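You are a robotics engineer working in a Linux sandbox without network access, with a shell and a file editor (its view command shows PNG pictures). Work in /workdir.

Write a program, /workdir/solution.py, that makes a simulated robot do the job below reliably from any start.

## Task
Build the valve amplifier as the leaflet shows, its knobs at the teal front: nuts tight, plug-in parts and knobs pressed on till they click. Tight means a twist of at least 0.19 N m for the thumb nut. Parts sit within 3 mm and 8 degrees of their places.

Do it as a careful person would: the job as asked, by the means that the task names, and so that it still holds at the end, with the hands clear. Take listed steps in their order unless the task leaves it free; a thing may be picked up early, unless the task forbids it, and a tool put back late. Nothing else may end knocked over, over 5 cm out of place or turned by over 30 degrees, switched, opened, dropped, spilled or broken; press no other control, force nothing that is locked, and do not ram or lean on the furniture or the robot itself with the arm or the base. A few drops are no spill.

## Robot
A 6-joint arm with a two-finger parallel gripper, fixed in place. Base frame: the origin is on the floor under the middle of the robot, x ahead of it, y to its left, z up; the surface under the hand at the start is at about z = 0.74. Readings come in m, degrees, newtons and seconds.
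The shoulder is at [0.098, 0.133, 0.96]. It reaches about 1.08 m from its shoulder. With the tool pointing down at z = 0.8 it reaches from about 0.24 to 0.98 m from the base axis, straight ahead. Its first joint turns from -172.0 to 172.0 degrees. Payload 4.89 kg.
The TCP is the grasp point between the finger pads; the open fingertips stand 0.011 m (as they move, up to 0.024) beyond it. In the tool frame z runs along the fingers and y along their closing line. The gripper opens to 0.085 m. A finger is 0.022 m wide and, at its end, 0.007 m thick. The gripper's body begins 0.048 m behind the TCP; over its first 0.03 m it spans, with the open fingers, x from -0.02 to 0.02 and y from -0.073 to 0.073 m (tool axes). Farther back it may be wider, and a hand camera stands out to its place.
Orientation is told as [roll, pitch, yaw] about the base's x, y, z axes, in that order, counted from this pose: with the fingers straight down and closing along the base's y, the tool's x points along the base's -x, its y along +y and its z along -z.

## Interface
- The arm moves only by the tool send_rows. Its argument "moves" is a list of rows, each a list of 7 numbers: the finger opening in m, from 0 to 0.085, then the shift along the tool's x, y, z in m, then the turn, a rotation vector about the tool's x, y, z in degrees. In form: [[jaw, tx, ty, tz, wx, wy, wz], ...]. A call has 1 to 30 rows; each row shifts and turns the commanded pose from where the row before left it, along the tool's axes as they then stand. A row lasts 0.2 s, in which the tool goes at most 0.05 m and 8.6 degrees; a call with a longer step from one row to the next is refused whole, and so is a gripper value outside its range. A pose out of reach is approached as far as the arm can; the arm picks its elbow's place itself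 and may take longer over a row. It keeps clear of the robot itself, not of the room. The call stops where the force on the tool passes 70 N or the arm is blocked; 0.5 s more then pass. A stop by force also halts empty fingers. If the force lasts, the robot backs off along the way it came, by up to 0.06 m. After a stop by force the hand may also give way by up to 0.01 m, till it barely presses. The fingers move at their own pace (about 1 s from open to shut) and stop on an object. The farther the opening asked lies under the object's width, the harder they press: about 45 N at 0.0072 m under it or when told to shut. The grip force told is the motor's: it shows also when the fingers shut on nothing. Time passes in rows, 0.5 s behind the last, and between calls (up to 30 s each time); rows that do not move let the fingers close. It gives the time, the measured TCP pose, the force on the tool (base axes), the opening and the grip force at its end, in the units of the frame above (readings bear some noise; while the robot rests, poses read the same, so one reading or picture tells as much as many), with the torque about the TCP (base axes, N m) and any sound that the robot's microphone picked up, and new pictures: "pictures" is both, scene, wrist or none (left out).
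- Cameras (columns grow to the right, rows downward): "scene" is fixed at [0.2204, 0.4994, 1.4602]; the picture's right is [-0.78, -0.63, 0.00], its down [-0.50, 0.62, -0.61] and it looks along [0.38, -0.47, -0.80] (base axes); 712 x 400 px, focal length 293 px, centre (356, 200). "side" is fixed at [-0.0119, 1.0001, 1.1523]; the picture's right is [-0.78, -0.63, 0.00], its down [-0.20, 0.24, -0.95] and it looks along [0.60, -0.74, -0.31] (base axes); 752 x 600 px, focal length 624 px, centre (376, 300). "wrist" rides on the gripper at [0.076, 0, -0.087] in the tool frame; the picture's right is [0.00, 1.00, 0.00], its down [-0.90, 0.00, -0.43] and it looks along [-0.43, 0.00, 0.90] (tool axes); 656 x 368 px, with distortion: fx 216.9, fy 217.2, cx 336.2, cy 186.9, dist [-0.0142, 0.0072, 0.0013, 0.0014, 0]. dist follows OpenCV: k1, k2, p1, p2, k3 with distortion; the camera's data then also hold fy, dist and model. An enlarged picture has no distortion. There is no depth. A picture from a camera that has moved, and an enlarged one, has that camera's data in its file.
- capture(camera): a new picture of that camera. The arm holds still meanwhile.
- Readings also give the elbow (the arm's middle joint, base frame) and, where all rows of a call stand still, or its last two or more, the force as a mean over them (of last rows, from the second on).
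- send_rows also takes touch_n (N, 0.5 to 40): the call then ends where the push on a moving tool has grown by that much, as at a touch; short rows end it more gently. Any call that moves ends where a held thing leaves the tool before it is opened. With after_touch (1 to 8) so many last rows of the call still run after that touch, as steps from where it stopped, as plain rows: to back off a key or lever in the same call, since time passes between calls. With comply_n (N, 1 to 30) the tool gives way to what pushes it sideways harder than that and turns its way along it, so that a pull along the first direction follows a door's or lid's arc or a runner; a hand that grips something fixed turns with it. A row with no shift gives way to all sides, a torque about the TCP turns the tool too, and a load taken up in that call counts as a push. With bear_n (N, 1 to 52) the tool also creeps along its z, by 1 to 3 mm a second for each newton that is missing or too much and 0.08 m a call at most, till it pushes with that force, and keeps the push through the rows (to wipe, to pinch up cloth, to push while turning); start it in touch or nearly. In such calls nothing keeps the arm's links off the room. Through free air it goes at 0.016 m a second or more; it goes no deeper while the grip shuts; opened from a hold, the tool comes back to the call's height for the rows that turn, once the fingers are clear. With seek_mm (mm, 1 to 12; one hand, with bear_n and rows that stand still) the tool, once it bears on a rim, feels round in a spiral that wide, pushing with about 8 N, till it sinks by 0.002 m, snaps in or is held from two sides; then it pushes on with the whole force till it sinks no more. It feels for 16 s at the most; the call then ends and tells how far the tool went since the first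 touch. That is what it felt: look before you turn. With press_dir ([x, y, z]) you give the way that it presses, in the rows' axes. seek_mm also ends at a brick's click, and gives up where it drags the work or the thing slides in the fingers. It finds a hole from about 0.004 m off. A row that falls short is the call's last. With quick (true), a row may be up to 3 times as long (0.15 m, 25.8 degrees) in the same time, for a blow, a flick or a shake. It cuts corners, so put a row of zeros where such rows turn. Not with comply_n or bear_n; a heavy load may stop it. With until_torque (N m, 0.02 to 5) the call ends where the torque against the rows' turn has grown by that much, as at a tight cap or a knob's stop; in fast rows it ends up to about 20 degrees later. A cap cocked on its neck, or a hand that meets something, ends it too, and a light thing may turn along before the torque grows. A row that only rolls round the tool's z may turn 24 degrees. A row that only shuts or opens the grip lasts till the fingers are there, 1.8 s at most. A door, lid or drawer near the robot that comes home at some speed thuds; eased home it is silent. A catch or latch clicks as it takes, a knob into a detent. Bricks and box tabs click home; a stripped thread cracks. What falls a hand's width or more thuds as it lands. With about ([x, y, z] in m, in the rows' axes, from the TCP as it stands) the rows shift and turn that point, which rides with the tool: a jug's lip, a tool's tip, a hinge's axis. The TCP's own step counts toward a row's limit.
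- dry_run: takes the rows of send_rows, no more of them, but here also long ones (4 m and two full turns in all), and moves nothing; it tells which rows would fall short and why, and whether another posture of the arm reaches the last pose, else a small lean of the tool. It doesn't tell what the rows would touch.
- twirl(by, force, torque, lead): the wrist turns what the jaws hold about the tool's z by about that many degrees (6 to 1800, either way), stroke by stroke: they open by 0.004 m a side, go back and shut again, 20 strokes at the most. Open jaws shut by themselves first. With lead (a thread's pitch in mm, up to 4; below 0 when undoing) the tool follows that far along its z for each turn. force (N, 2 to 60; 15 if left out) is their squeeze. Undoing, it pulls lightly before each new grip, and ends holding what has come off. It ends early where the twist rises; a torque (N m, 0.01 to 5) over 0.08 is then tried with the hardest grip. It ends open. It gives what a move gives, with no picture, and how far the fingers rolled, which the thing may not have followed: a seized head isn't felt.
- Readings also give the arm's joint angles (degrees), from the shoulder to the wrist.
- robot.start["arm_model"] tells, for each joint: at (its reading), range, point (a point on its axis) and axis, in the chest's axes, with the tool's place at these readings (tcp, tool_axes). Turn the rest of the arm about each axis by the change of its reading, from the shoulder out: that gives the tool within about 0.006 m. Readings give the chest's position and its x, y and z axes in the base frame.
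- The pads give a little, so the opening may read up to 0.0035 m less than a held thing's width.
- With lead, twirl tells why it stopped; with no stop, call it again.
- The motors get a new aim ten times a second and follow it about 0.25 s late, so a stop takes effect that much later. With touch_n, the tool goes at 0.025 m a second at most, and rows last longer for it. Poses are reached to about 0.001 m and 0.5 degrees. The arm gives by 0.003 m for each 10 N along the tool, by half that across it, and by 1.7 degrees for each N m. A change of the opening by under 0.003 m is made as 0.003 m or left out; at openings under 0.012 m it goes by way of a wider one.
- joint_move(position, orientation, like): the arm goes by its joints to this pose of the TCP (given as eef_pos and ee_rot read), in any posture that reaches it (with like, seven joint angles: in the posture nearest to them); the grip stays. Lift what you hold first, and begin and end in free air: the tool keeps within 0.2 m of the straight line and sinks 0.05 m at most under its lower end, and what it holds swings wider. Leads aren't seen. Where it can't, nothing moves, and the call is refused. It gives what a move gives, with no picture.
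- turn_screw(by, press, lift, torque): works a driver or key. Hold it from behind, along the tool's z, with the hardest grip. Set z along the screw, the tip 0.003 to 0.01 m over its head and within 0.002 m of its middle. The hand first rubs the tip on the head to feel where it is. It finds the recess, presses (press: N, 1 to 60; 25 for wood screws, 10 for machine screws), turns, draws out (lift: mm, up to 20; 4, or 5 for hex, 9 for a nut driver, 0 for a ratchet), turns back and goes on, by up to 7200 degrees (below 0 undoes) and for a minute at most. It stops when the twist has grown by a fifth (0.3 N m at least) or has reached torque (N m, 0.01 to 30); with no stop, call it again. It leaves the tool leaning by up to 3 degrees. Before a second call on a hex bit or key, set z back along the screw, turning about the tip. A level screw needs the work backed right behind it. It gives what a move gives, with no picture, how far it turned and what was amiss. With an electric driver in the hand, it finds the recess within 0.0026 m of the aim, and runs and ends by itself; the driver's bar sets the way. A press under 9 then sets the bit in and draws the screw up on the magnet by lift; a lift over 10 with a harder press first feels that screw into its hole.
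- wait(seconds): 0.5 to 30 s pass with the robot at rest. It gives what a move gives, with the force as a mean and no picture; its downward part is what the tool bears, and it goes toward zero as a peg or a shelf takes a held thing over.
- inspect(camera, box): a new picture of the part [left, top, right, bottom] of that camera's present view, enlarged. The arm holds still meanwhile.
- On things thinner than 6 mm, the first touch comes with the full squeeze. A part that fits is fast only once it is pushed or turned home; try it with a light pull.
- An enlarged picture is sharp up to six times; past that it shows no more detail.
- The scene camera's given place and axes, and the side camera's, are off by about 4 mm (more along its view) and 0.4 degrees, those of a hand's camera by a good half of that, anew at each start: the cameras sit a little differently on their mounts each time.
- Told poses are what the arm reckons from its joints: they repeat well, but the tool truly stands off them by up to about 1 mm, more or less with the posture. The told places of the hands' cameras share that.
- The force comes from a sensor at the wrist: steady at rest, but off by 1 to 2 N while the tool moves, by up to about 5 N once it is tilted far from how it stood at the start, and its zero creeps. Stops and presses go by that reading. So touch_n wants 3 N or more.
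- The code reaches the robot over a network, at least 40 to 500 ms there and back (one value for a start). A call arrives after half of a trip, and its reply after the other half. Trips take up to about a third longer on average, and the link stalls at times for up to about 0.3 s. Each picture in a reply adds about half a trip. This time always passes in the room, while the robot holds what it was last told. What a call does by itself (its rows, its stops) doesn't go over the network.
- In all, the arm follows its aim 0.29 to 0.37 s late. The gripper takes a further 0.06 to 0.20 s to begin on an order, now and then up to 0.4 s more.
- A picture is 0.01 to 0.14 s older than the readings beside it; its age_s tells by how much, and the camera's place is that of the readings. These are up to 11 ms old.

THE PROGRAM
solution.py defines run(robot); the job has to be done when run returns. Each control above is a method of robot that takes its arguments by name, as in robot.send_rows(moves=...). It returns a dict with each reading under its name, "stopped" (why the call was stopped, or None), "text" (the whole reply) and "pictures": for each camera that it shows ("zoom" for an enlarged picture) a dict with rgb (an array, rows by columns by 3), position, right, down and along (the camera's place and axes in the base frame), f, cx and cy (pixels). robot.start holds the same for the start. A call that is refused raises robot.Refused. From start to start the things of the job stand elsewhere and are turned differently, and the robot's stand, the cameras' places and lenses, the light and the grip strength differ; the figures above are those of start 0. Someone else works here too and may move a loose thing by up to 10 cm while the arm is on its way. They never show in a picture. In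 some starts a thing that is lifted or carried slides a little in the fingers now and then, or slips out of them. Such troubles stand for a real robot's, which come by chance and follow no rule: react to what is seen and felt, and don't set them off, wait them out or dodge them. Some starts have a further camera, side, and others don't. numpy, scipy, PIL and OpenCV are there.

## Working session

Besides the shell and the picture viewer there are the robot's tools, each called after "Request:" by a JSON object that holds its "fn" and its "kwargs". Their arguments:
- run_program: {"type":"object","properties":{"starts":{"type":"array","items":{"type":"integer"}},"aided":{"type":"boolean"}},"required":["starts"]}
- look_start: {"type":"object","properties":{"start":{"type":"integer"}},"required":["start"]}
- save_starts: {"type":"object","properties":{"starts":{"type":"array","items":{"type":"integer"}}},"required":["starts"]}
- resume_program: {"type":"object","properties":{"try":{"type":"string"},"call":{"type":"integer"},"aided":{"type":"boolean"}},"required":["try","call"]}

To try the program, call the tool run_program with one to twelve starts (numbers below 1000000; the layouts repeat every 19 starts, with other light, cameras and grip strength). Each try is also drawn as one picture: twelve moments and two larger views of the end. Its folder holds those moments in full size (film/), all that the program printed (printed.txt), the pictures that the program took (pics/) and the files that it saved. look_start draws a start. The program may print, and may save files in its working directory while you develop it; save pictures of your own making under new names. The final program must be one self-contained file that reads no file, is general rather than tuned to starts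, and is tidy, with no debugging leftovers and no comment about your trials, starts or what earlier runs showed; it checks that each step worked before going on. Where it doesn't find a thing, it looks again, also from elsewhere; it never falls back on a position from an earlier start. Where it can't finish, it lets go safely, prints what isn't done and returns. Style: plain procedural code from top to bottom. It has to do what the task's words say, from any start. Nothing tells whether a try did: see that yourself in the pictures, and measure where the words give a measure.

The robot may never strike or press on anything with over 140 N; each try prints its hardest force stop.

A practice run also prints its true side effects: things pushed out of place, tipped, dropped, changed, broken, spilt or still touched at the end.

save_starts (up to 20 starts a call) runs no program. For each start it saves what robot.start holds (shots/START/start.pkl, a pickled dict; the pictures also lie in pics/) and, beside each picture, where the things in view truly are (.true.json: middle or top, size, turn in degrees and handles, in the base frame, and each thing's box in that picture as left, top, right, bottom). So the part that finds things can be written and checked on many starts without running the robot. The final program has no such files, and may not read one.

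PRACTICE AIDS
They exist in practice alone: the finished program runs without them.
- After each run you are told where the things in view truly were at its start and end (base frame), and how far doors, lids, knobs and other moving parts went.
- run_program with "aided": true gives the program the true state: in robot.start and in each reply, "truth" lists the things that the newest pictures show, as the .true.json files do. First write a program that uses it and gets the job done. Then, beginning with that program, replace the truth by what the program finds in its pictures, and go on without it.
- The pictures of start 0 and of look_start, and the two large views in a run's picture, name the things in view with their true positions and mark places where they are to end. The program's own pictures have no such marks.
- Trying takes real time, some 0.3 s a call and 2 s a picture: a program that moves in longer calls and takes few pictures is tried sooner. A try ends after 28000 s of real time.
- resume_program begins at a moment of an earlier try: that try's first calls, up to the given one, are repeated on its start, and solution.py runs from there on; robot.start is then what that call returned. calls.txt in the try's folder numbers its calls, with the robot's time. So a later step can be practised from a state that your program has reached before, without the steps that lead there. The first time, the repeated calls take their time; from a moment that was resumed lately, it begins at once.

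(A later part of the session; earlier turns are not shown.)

View /tmp/m.png

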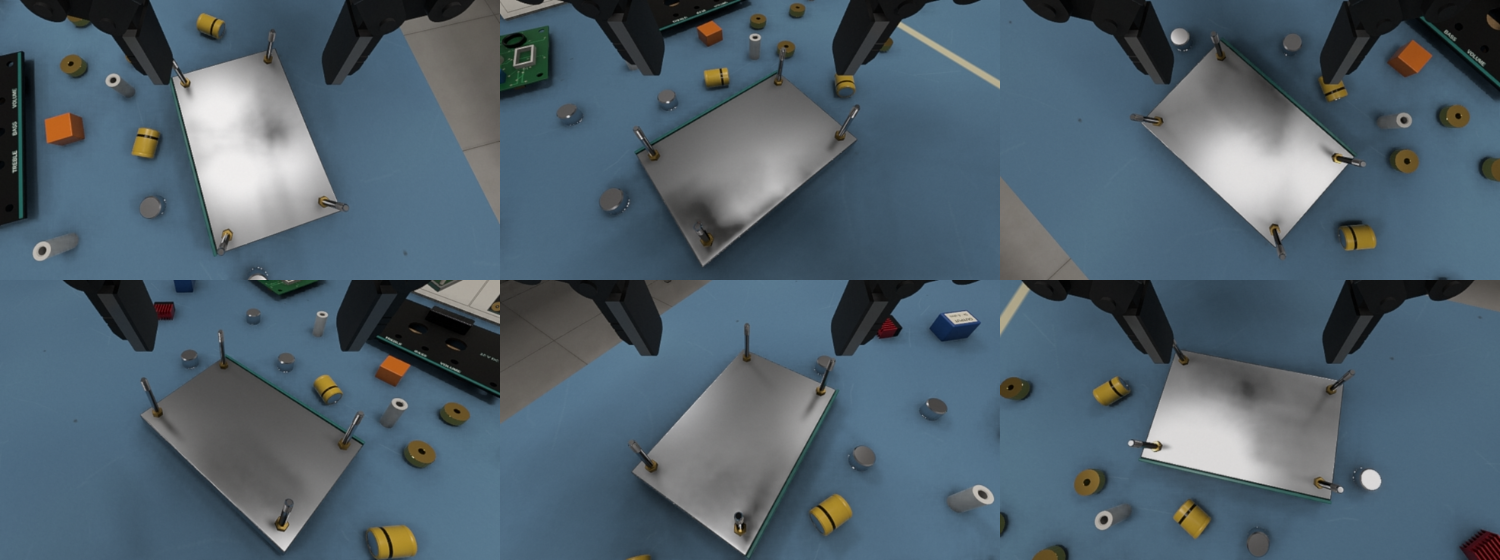

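```bash
cd /workdir; ls; ls dev; wc -l dev/p*.py
```

```text
dev
dev_old
pics
runs
shots
solution.py
start0
__pycache__
b.sh
ba.py
bench.py
build.py
chk.py
devlib.py
drops.py
ed.py
inject.py
lib0.py
m1.py
m2.py
m3.py
mock.py
mont.py
mont2.py
offline.py
orth.py
p0_debug.py
p1_motion.py
p2_shapes.py
p3_fit.py
p4_parts.py
p5_plan.py
p6_find.py
p7_job.py
pp.py
resurvey.py
rv.py
shp.py
survey_collect.py
sv.py
   60 dev/p0_debug.py
  192 dev/p1_motion.py
   81 dev/p2_shapes.py
  139 dev/p3_fit.py
   74 dev/p4_parts.py
  309 dev/p5_plan.py
  330 dev/p6_find.py
  531 dev/p7_job.py
   11 dev/pp.py
 1727 total
```

```bash
cd /workdir; cat dev/p0_debug.py dev/p1_motion.py dev/p2_shapes.py dev/p3_fit.py
```

```text
# DEBUG BEGIN
import time
def _f(x):
    if isinstance(x, np.ndarray) and x.shape == (4, 4):
        return '<' + ' '.join(f'{v:.1f}' for v in x[:3, 3] * 1000) + '|' + ' '.join(f'{v:.1f}' for v in turn_of(x)) + '>'
    if isinstance(x, (np.ndarray, list, tuple)):
        return '[' + ' '.join(_f(v) for v in x) + ']'
    if isinstance(x, (float, np.floating)):
        return f'{x:.2f}' if abs(x) > 0.02 or x == 0 else f'{x:.4f}'
    return str(x)
def log(*a):
    with open('log.txt', 'a') as f:
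        f.write(f"{S['reply'].get('clock', 0):6.0f} c{S.get('calls', 0)} " + ' '.join(_f(x) for x in a) + '\n')
    if a[0] in ('found', 'plan') and TRUTH and mounted():
        T = a[3] if a[0] == 'found' else min([t for t in S['things'] if t['kind'] == a[1] and t['seat'] is None], key=lambda t: t['known'] is False)['T']
        c = [t for l in TRUTH for t in l if a[1] in t['name']]
        if c and a[0] == 'found':
            t = min(c[::-1], key=lambda t: round(np.linalg.norm(middle_of(a[1], T) - t['centre']), 3))
            log('  truth', (middle_of(a[1], T) - t['centre']) / MM, {k: t[k] for k in t if k not in ('name', 'box', 'handles')})
    if a[0] in ('DONE', 'trouble'):
        import pickle
        pickle.dump({k: S[k] for k in S if k not in ('robot', 'reply', 'lens')}, open(f"S_{S.get('calls', 0)}.pkl", 'wb'))
def snap(name, view, items, others=()):
    S['snaps'] = S.get('snaps', 0) + 1
    im = np.clip(view['rgb'][..., ::-1] * 1.2, 0, 255).astype(np.uint8)
    for shape, T in items:
        p, w = visible_edges(shape, T, view, others)
        if len(p) == 0: continue
        n, o, s = find_edges(view, apply(T, p), w @ T[:3, :3].T, 1.0)
        for (u, v), oo, ss in zip(project(view, apply(T, p))[0], o, s):
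            cv2.circle(im, (int(u * 16), int(v * 16)), 14, (0, 255, 255) if abs(oo) < 1.3 and ss > .5 else (255, 0, 255), -1, cv2.LINE_AA, 4)
    cv2.imwrite(f"d{S['reply'].get('clock', 0):04.0f}_{S['snaps']}_{name}.jpg", im[::-1, ::-1])
def snap_face(face):
    S['snaps'] = S.get('snaps', 0) + 1
    cv2.imwrite(f"d{S['reply'].get('clock', 0):04.0f}_{S['snaps']}_face.jpg", np.clip(face[::-1] ** 2, 0, 255).astype(np.uint8))
INJECT = None
TRUTH = []
class _Count:
    def __init__(self, robot): self._r = robot
    def __getattr__(self, k):
        v = getattr(self._r, k)
        if k in ('start', 'Refused'): return v
        def call(**kw):
            r = INJECT(self._r, kw) if k == 'send_rows' and INJECT else v(**kw)
            if r.get('truth'): TRUTH.append(r['truth']); del TRUTH[:-14]
            S['calls'] = S.get('calls', 0) + 1
            odd = {q: r[q] for q in r if q not in ('eef_pos','ee_rot','contact_force','ft_torque','width','grip_force','joint angles','stopped','text','pictures','elbow','chest position','chest axes','truth','clock','mean force','fingers rolled','strokes') and not q.startswith(('joints allow','stopped in'))}
            if r.get('stopped') and 'changed by as much' not in r['stopped']: odd['stopped'] = r['stopped']
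            if odd and k != 'inspect': log('   !', k, str(odd)[:400])
            return r
        return call
_run = run
def run(robot):
    try:
        _run(_Count(robot))
    finally:
        log('cpu', time.process_time())
# DEBUG END
import functools
import itertools

import cv2
import numpy as np
from scipy import ndimage
from scipy.spatial.transform import Rotation

MM = 0.001
UP = np.array([0.0, 0.0, 1.0])
DOWN = np.diag([-1.0, 1.0, -1.0, 1.0])
OPEN = 0.085

S = {}


class Trouble(Exception):
    """A step did not go as expected and has to start anew."""


# ---------------------------------------------------------------- poses

def pose(position=(0, 0, 0), turn=(0, 0, 0)):
    """A 4x4 pose from a position and a rotation vector in degrees."""
    T = np.eye(4)
    T[:3, :3] = cv2.Rodrigues(np.radians(np.array(turn, float)))[0]
    T[:3, 3] = position
    return T


def turn_of(T):
    return Rotation.from_matrix(T[:3, :3]).as_rotvec(degrees=True)


def inv(T):
    return np.linalg.inv(T)


def apply(T, points):
    return np.asarray(points, float) @ T[:3, :3].T + T[:3, 3]


def at(T, position):
    T = T.copy()
    T[:3, 3] = position
    return T


def raised(T, height):
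    return at(T, T[:3, 3] + height * UP)


def yawed(position, yaw):
    return pose(position, (0, 0, yaw))


def heading(vector):
    return np.degrees(np.arctan2(vector[1], vector[0]))


def wrap(angle):
    return (angle + 180) % 360 - 180


def unit(vector):
    return vector / np.linalg.norm(vector, axis=-1, keepdims=True)


def hand_pose(position, yaw, lean=0.0):
    """Fingers down, the camera looking towards yaw; a lean swings the fingertips that way."""
    return yawed(position, yaw) @ pose(turn=(0, -lean, 0)) @ DOWN


# ---------------------------------------------------------------- the arm

def learn_arm(start):
    model = start['arm_model']
    point = np.array(model['point']) + start['chest position']
    side = np.array(model['axis'][1])
    flat = lambda v: np.linalg.norm(v - (v @ side) * side)
    S['shoulder'] = point[0]
    S['upper'], S['fore'] = flat(point[3] - point[1]), flat(point[4] - point[3])
    S['wrist'] = abs((point[6] - point[5]) @ model['axis'][5])
    S['offset'] = (point[6] - point[0]) @ side
    S['tool_length'] = (np.array(model['tcp']) - model['point'][5]) @ model['axis'][6]
    S['limits'] = np.array(model['range'])[[0, 1, 3, 4, 5, 6]]
    tool = np.eye(4)
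    tool[:3, :3] = Rotation.from_matrix(np.array(start['chest axes']).T @ np.array(model['tool_axes']).T).as_matrix()
    tool[:3, 3] = start['eef_pos']
    S['mount'] = inv(tool) @ told_camera(start['pictures']['wrist'])
    S['aim'], S['lens'] = tool, start['pictures']['wrist']


def solve_arm(T):
    """Joint angles for a tool pose and the points that the forearm and wrist pass through, or None."""
    z = T[:3, 2]
    centre = T[:3, 3] - S['tool_length'] * z - S['shoulder']
    radius = np.hypot(*centre[:2])
    if radius < S['offset'] + 0.1:
        return None
    q1 = np.arctan2(centre[1], centre[0]) - np.arcsin(S['offset'] / radius)
    out, side = np.array([np.cos(q1), np.sin(q1), 0]), np.array([-np.sin(q1), np.cos(q1), 0])
    link = unit(np.cross(z, side))
    wrist = centre - S['wrist'] * link
    a, b, u, v = S['upper'], S['fore'], wrist @ out, wrist[2]
    bend = (u * u + v * v - a * a - b * b) / (2 * a * b)
    if not -0.85 < bend < 0.975:
        return None
    q3 = np.arccos(bend)
    q2 = np.arctan2(u, v) - np.arctan2(b * np.sin(q3), a + b * bend)
    q = np.degrees([q1, q2, q3, q2 + q3 + np.arctan2(link[2], link @ out), np.arccos(side @ z),
                    np.arctan2(link @ T[:3, 1], -link @ T[:3, 0])])
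    if np.any(q < S['limits'][:, 0] + 4) or np.any(q > S['limits'][:, 1] - 4) or abs(q[4] - 90) > 62:
        return None
    elbow, end = a * (np.sin(q2) * out + np.cos(q2) * UP), u * out + v * UP
    chain = np.array([end + k * (elbow - end) for k in (0.45, 0.3, 0.15, 0)] + [(end + wrist) / 2, wrist, centre, centre + 0.07 * z])
    near_stand = (np.hypot(chain[:, 0], chain[:, 1]) < 0.29) & (chain[:, 2] < -0.03)
    near_mast = not -104 < q[0] < np.interp(q[1], (-20, -10, 0), (28, 80, 110))
    return None if near_stand.any() or near_mast else (q, chain + S['shoulder'])


def note(reply):
    """Keep the newest readings."""
    if 'eef_pos' in reply:
        S['reply'] = reply
        S['tool'] = np.eye(4)
        S['tool'][:3, :3] = Rotation.from_euler('xyz', reply['ee_rot'], degrees=True).as_matrix() @ DOWN[:3, :3]
        S['tool'][:3, 3] = reply['eef_pos']
        S['clicked'] = S.get('clicked') or any(word in str(reply.get('heard')) for word in ('snap', 'click'))
    return reply


def send(poses, jaw=None, **options):
    """Drive through the poses, one row for each, and keep track of the commanded pose."""
    S['jaw'] = S['jaw'] if jaw is None else float(np.clip(jaw, 0, OPEN))
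    way = [S['aim']] + poses
    steps = [inv(A) @ B for A, B in zip(way, poses)]
    rows = [[S['jaw'], *np.round(step[:3, 3], 6).tolist(), *np.round(turn_of(step), 4).tolist()] for step in steps]
    for first in range(0, len(rows), 30):
        reply = note(S['robot'].send_rows(moves=rows[first:first + 30], **options))
        if reply['stopped'] or 'out of reach' in reply['text']:
            break
    aim = way[-1]
    if reply['stopped'] or 'bear_n' in options:
        along = unit(way[-1][:3, 3] - way[0][:3, 3] + 1e-9 * aim[:3, 2])
        aim = at(aim, aim[:3, 3] + along * (along @ (S['tool'] - aim)[:3, 3]))
    miss = inv(aim) @ S['tool']
    if 'seek_mm' in options or np.linalg.norm(miss[:3, 3]) > 1.3 * MM or np.linalg.norm(turn_of(miss)) > 0.8:
        S['aim'] = S['tool']
    else:
        S['aim'] = aim @ pose(0.25 * miss[:3, 3], 0.25 * turn_of(miss))
    return reply


def between(A, B, step=0.04, turn=7.5):
    """Poses on the straight way from A to B."""
    rotation = turn_of(inv(A) @ B)
    shift = B[:3, 3] - A[:3, 3]
    n = int(max(1, np.ceil(np.linalg.norm(shift) / step), np.ceil(np.linalg.norm(rotation) / turn)))
    return [at(A @ pose(turn=rotation * k / n), A[:3, 3] + shift * k / n) for k in range(1, n + 1)]


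def sweep(A, B, step=0.045):
    """Poses on an arc about the robot from A to B, turning the way that the wrist allows, or None."""
    ends = solve_arm(A), solve_arm(B)
    if ends[1] is None:
        return None
    a, b = A[:3, 3] - S['shoulder'], B[:3, 3] - S['shoulder']
    swing = wrap(heading(b) - heading(a))
    change = B[:3, :3] @ A[:3, :3].T
    spin = np.degrees(np.arctan2(change[1, 0] - change[0, 1], change[0, 0] + change[1, 1]))
    if ends[0] is not None:
        spin += 360 * np.round(((ends[1][0] - ends[0][0]) @ [1, 0, 0, 0, 0, -1] - spin) / 360)
    rest = turn_of(inv(A) @ yawed((0, 0, 0), -spin) @ B)
    ra, rb = np.hypot(*a[:2]), np.hypot(*b[:2])
    length = np.linalg.norm([max(ra, rb) * np.radians(swing), rb - ra, b[2] - a[2]])
    n = int(max(1, np.ceil(length / step), np.ceil((abs(spin) + np.linalg.norm(rest)) / 8.3)))
    poses = []
    for t in np.arange(1, n + 1) / n:
        angle, radius = np.radians(heading(a) + t * swing), ra + t * (rb - ra)
        place = S['shoulder'] + [radius * np.cos(angle), radius * np.sin(angle), a[2] + t * (b[2] - a[2])]
        poses.append(at(yawed((0, 0, 0), t * spin) @ A @ pose(turn=t * rest), place))
    return poses


# ---------------------------------------------------------------- cameras

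def told_camera(picture):
    T = np.eye(4)
    T[:3, :3] = Rotation.from_matrix(np.array([picture['right'], picture['down'], picture['along']]).T).as_matrix()
    T[:3, 3] = picture['position']
    return T


# ---------------------------------------------------------------- shapes
# A shape is an array of upright prisms: round or not, x, y, bottom, top, half width, half depth.
# A prism without height is an outline drawn on a face.

def box(x, y, bottom, top, width, depth):
    return [0, x * MM, y * MM, bottom * MM, top * MM, width * MM / 2, depth * MM / 2]


def rod(x, y, bottom, top, diameter):
    return [1] + box(x, y, bottom, top, diameter, diameter)[1:]


def edges(shape, spacing, eye=None):
    """Points on the edges of a shape and their directions; a rod's sides are its contours from the eye."""
    points, ways = [], []
    for is_round, x, y, bottom, top, a, b in shape:
        if is_round:
            n = max(12, int(2 * np.pi * a / spacing))
            angle = np.arange(n) * 2 * np.pi / n
            rim, way = a * np.c_[np.cos(angle), np.sin(angle)], np.c_[-np.sin(angle), np.cos(angle)]
            if eye is None:
                posts = rim[::max(1, n // 8)]
            else:
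                angle = np.arctan2(eye[1] - y, eye[0] - x) + np.arccos(min(1, a / np.hypot(eye[0] - x, eye[1] - y))) * np.array([-1, 1])
                posts = a * np.c_[np.cos(angle), np.sin(angle)]
        else:
            posts = np.array([[-a, -b], [a, -b], [a, b], [-a, b]])
            sides = np.roll(posts, -1, 0) - posts
            counts = np.maximum(2, (np.abs(sides).max(1) / spacing).astype(int))
            rim = np.vstack([p + np.outer((np.arange(n) + 0.5) / n, s) for p, s, n in zip(posts, sides, counts)])
            way = np.repeat(unit(sides), counts, 0)
        for z in {bottom, top}:
            points.append(np.c_[rim + (x, y), np.full(len(rim), z)])
            ways.append(np.c_[way, np.zeros(len(rim))])
        levels = np.linspace(bottom, top, int((top - bottom) / spacing) + 2)
        levels = levels if eye is None else levels[1:-1]
        points.append(np.c_[np.tile(posts + (x, y), (len(levels), 1)), np.repeat(levels, len(posts))])
        ways.append(np.tile(UP, (len(levels) * len(posts), 1)))
    return np.vstack(points), np.vstack(ways)


def distance(shape, points):
    """How far each point is outside the shape."""
    is_round, x, y, bottom, top, a, b = shape.T[:, :, None]
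    u, v = np.abs(points[:, 0] - x), np.abs(points[:, 1] - y)
    u, v = np.where(is_round, np.hypot(u, v), u) - a, np.where(is_round, -1, v - b)
    w = np.maximum(bottom - points[:, 2], points[:, 2] - top)
    outside = np.sqrt(np.maximum(u, 0) ** 2 + np.maximum(v, 0) ** 2 + np.maximum(w, 0) ** 2)
    return (outside + np.minimum(np.maximum(np.maximum(u, v), w), 0)).min(0)


def hidden(shape, points, eye, margin=-0.2 * MM):
    """Which points the shape, grown by the margin, hides from the eye."""
    is_round, x, y, bottom, top, a, b = shape[shape[:, 4] - shape[:, 3] > -2 * margin].T[:, :, None]
    ray = eye - points + 1e-9
    u, v = points[:, 0] - x, points[:, 1] - y
    enter, leave = 0.0, 1.0
    for low, high, k in ((-a - u, a - u, 0), (-b - v, b - v, 1), (bottom - points[:, 2], top - points[:, 2], 2)):
        one, other = (low - margin) / ray[:, k], (high + margin) / ray[:, k]
        enter, leave = np.maximum(enter, np.minimum(one, other)), np.minimum(leave, np.maximum(one, other))
    t = np.clip(-(u * ray[:, 0] + v * ray[:, 1]) / (ray[:, 0] ** 2 + ray[:, 1] ** 2), enter, leave)
    through = np.hypot(u + t * ray[:, 0], v + t * ray[:, 1]) < a + margin
    return ((enter < leave) & (through | (is_round == 0))).any(0)


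def fingertip(opening):
    """How far the fingertips stand beyond the grasp point."""
    return np.sqrt(0.0575 ** 2 - (opening / 2 - 0.0055) ** 2) - 0.033


def hand_shape(opening):
    """The gripper in the tool frame, pads first."""
    tip, gap = fingertip(opening) / MM, opening / MM / 2
    fingers = [box(0, side * (gap + thick / 2), tip - start, tip - end, wide, thick)
               for wide, thick, start, end in ((22, 7, 38, 0), (15, 14, 38, 6), (22, 21, 38, 26), (28, 34, 58, 38))
               for side in (-1, 1)]
    return np.array(fingers + [box(0, 0, -60, -47, 36, 2 * min(gap + 46, 76)), box(0, 0, -95, -60, 40, 2 * min(gap + 56, 74)),
                               rod(0, 0, -175, -100, 84), box(-43, 0, -119, -81, 25, 35), box(81, 0, -115, -81, 35, 32),
                               box(50, 0, -126, -100, 30, 14)])


# ---------------------------------------------------------------- fitting shapes to pictures

def camera_of(view):
    return view['told'] @ S['twist'] if view['on_hand'] else view['told']


def project(view, points):
    """Pixels and depths of points in the base frame."""
    local = apply(inv(camera_of(view)), points)
    depth = np.maximum(local[..., 2:], 1e-3)
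    return local[..., :2] / depth * view['f'] + view['centre'], depth[..., 0]


def locate(view, pixels, height):
    """The points at this height that the pixels show."""
    camera = camera_of(view)
    flat = (np.asarray(pixels, float) - view['centre']) / view['f']
    ray = np.concatenate([flat, np.ones_like(flat[..., :1])], -1) @ camera[:3, :3].T
    return camera[:3, 3] + ray * (height - camera[2, 3]) / np.minimum(ray[..., 2:], -1e-3)


def sample(image, pixels):
    pixels = np.asarray(pixels, np.float32)
    grid = pixels if pixels.ndim == 3 else pixels[None]
    return cv2.remap(image, grid, None, cv2.INTER_LINEAR, borderMode=cv2.BORDER_REPLICATE).reshape(pixels.shape[:-1] + image.shape[2:])


def in_sight(view, points, others=(), border=3):
    """Which points are inside the picture and hidden neither by the hand nor by the other things."""
    pixels, depth = project(view, points)
    seen = (depth > 0.02) & np.all((pixels > border) & (pixels < np.array(view['rgb'].shape[1::-1]) - 1 - border), 1)
    eye = camera_of(view)[:3, 3]
    for shape, T in [(hand_shape(view['opening'])[:10], view['tool']), *others]:
        seen[seen] = ~hidden(shape, apply(inv(T), points[seen]), apply(inv(T), eye), 0.6 * MM)
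    return seen


def visible_edges(shape, T, view, others=(), pixels_apart=5):
    eye = apply(inv(T), camera_of(view)[:3, 3])
    points, ways = edges(shape, pixels_apart * np.linalg.norm(eye) / view['f'], eye)
    keep = ~hidden(shape, points, eye) & in_sight(view, apply(T, points), others)
    return points[keep], ways[keep]


def normals(view, points, ways):
    """The directions in the picture that cross edges at these points."""
    return unit(project(view, points + 1e-4 * ways)[0] - project(view, points)[0] + 1e-9)[:, ::-1] * (1, -1)


def find_edges(view, points, ways, reach):
    """For each edge point the nearest clear edge of the picture: its normal, offset and strength."""
    pixels, normal = project(view, points)[0], normals(view, points, ways)
    along = normal[:, ::-1] * (-1, 1)
    steps = np.arange(-np.ceil(2 * reach) - 2, np.ceil(2 * reach) + 2.1, 0.5)
    line = pixels[:, None] + steps[:, None] * normal[:, None]
    profile = sum(sample(view['smooth'], line + k * along[:, None]) for k in (-2, 0, 2)) / 3
    slope = np.linalg.norm(profile[:, 2:] - profile[:, :-2], axis=2)
    before, here, after = slope[:, :-2], slope[:, 1:-1], slope[:, 2:]
    strength = np.where((here >= before) & (here > after), here ** 2 / (here ** 2 + (2.5 * view['grain']) ** 2), 0)
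    offset = steps[2:-2] + 0.25 * (before - after) / np.minimum(before - 2 * here + after, -1e-6)
    best = (np.arange(len(points)), (strength * here ** 0.25 * np.exp(-0.5 * (steps[2:-2] / reach) ** 2)).argmax(1))
    return normal, np.where(strength[best] > 0, offset[best], 99), strength[best]


def slide_onto_edges(shape, T, views, reach, others):
    """From a grid of level shifts and turns, the pose in which a shape's edges best meet those of the pictures."""
    steps = np.linspace(-reach, reach, 2 * int(reach / (0.5 * MM)) + 1)
    shifts = np.array(list(itertools.product(steps, steps, [0])))
    middle = pose(apply(T, outline(shape.tobytes())[1]))
    turned = [middle @ yawed((0, 0, 0), yaw) @ inv(middle) @ T for yaw in np.linspace(-9, 9, 7)]
    merit = np.tile(-0.03 * np.linalg.norm(shifts, axis=1) / reach, (len(turned), 1))
    for view in views:
        points, ways = visible_edges(shape, T, view, others)
        points, ways = points[::len(points) // 150 + 1], ways[::len(points) // 150 + 1]
        for row, U in zip(merit, turned if len(points) else []):
            pixels, depth = project(view, apply(U, points) + shifts[:, None])
            across = normals(view, apply(U, points), ways @ U[:3, :3].T) * max(1, 0.35 * MM * view['f'] / depth.mean())
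            contrast = ((sample(view['smooth'], pixels + across) - sample(view['smooth'], pixels - across)) ** 2).sum(2)
            row += (contrast / (contrast + (8 * view['grain']) ** 2)).mean(1)
    turn, shift = np.unravel_index(merit.argmax(), merit.shape)
    return pose(shifts[shift]) @ turned[turn]


def fit(shape, T, views, slack, reach=3 * MM, others=(), pivot=None, calibrate=False):
    """Move a shape till its edges lie on those of the pictures. Gives the pose and the share of edges found.

    slack tells how far it may go along (mm) and about (degrees) the axes of the pivot, which else is level and
    lies in its middle. With calibrate, the hand camera's place on its mount is corrected too.
    """
    pivot = inv(T) @ (pose(apply(T, outline(shape.tobytes())[1])) if pivot is None else pivot)
    prior = np.diag((np.r_[slack, np.zeros(6)] + 1e-4) ** -2.0)
    if calibrate:
        prior[6:, 6:] = S['certainty']
    scale = np.tile(np.repeat([MM, np.pi / 180], 3), 2)
    moved, score = np.zeros(12), 0.0
    for shrink in (1, 1, 0.7, 0.5, 0.35, 0.25, 0.15, 0.1, 0, 0, 0):
        if shrink in (1, 0.25):
            seen = [visible_edges(shape, T, view, others) for view in views]
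        lhs, rhs, found = prior.copy(), -prior @ moved, []
        for view, (points, ways) in zip(views, seen):
            if len(points) < 8:
                continue
            local_from_shape = inv(camera_of(view)) @ T
            local = apply(local_from_shape, points)
            width = max(1.0, shrink * reach * view['f'] / np.median(local[:, 2]))
            normal, offset, strength = find_edges(view, apply(T, points), ways @ T[:3, :3].T, width)
            push = np.c_[normal, -(normal * local[:, :2]).sum(1) / local[:, 2]] * view['f'] / local[:, 2:]
            own = push @ (local_from_shape @ pivot)[:3, :3]
            jacobian = np.c_[own, np.cross(apply(inv(pivot), points), own), -push, -np.cross(local, push)] * scale
            weight = strength * np.maximum(0, 1 - (offset / (2 * width)) ** 2) ** 2 / (4 * width ** 2)
            lhs += jacobian.T @ (jacobian * weight[:, None])
            rhs += jacobian.T @ (weight * offset)
            found.append(strength * (np.abs(offset) < 1.3))
        if not found:
            return T, 0.0
        step = np.linalg.solve(lhs, rhs)
        moved += step
        T = T @ pivot @ pose(step[:3] * MM, step[3:6]) @ inv(pivot)
        if calibrate:
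            S['twist'] = S['twist'] @ pose(step[6:9] * MM, step[9:])
        score = np.concatenate(found).mean()
    if calibrate:
        S['certainty'] = np.linalg.inv(np.linalg.inv(lhs)[6:, 6:])
    return T, score


def make_view(picture, on_hand):
    """A picture without distortion, with what fitting needs."""
    rgb = picture['rgb']
    if 'dist' in picture:
        lens = lambda fy: np.array([[picture['f'], 0, picture['cx']], [0, fy, picture['cy']], [0, 0, 1]])
        rgb = cv2.undistort(rgb, lens(picture['fy']), np.array(picture['dist']), None, lens(picture['f']))
    smooth = cv2.GaussianBlur(np.sqrt(rgb.astype(np.float32) + 10), (0, 0), 0.8)
    told = told_camera(picture)
    return {'rgb': rgb, 'smooth': smooth, 'grain': np.median(np.linalg.norm(np.diff(smooth, axis=1), axis=2)) + 0.02,
            'f': picture['f'], 'centre': np.array([picture['cx'], picture['cy']]), 'told': told, 'on_hand': on_hand,
            'tool': told @ inv(S['mount']) if on_hand else S['tool'], 'opening': S['reply']['width']}
```

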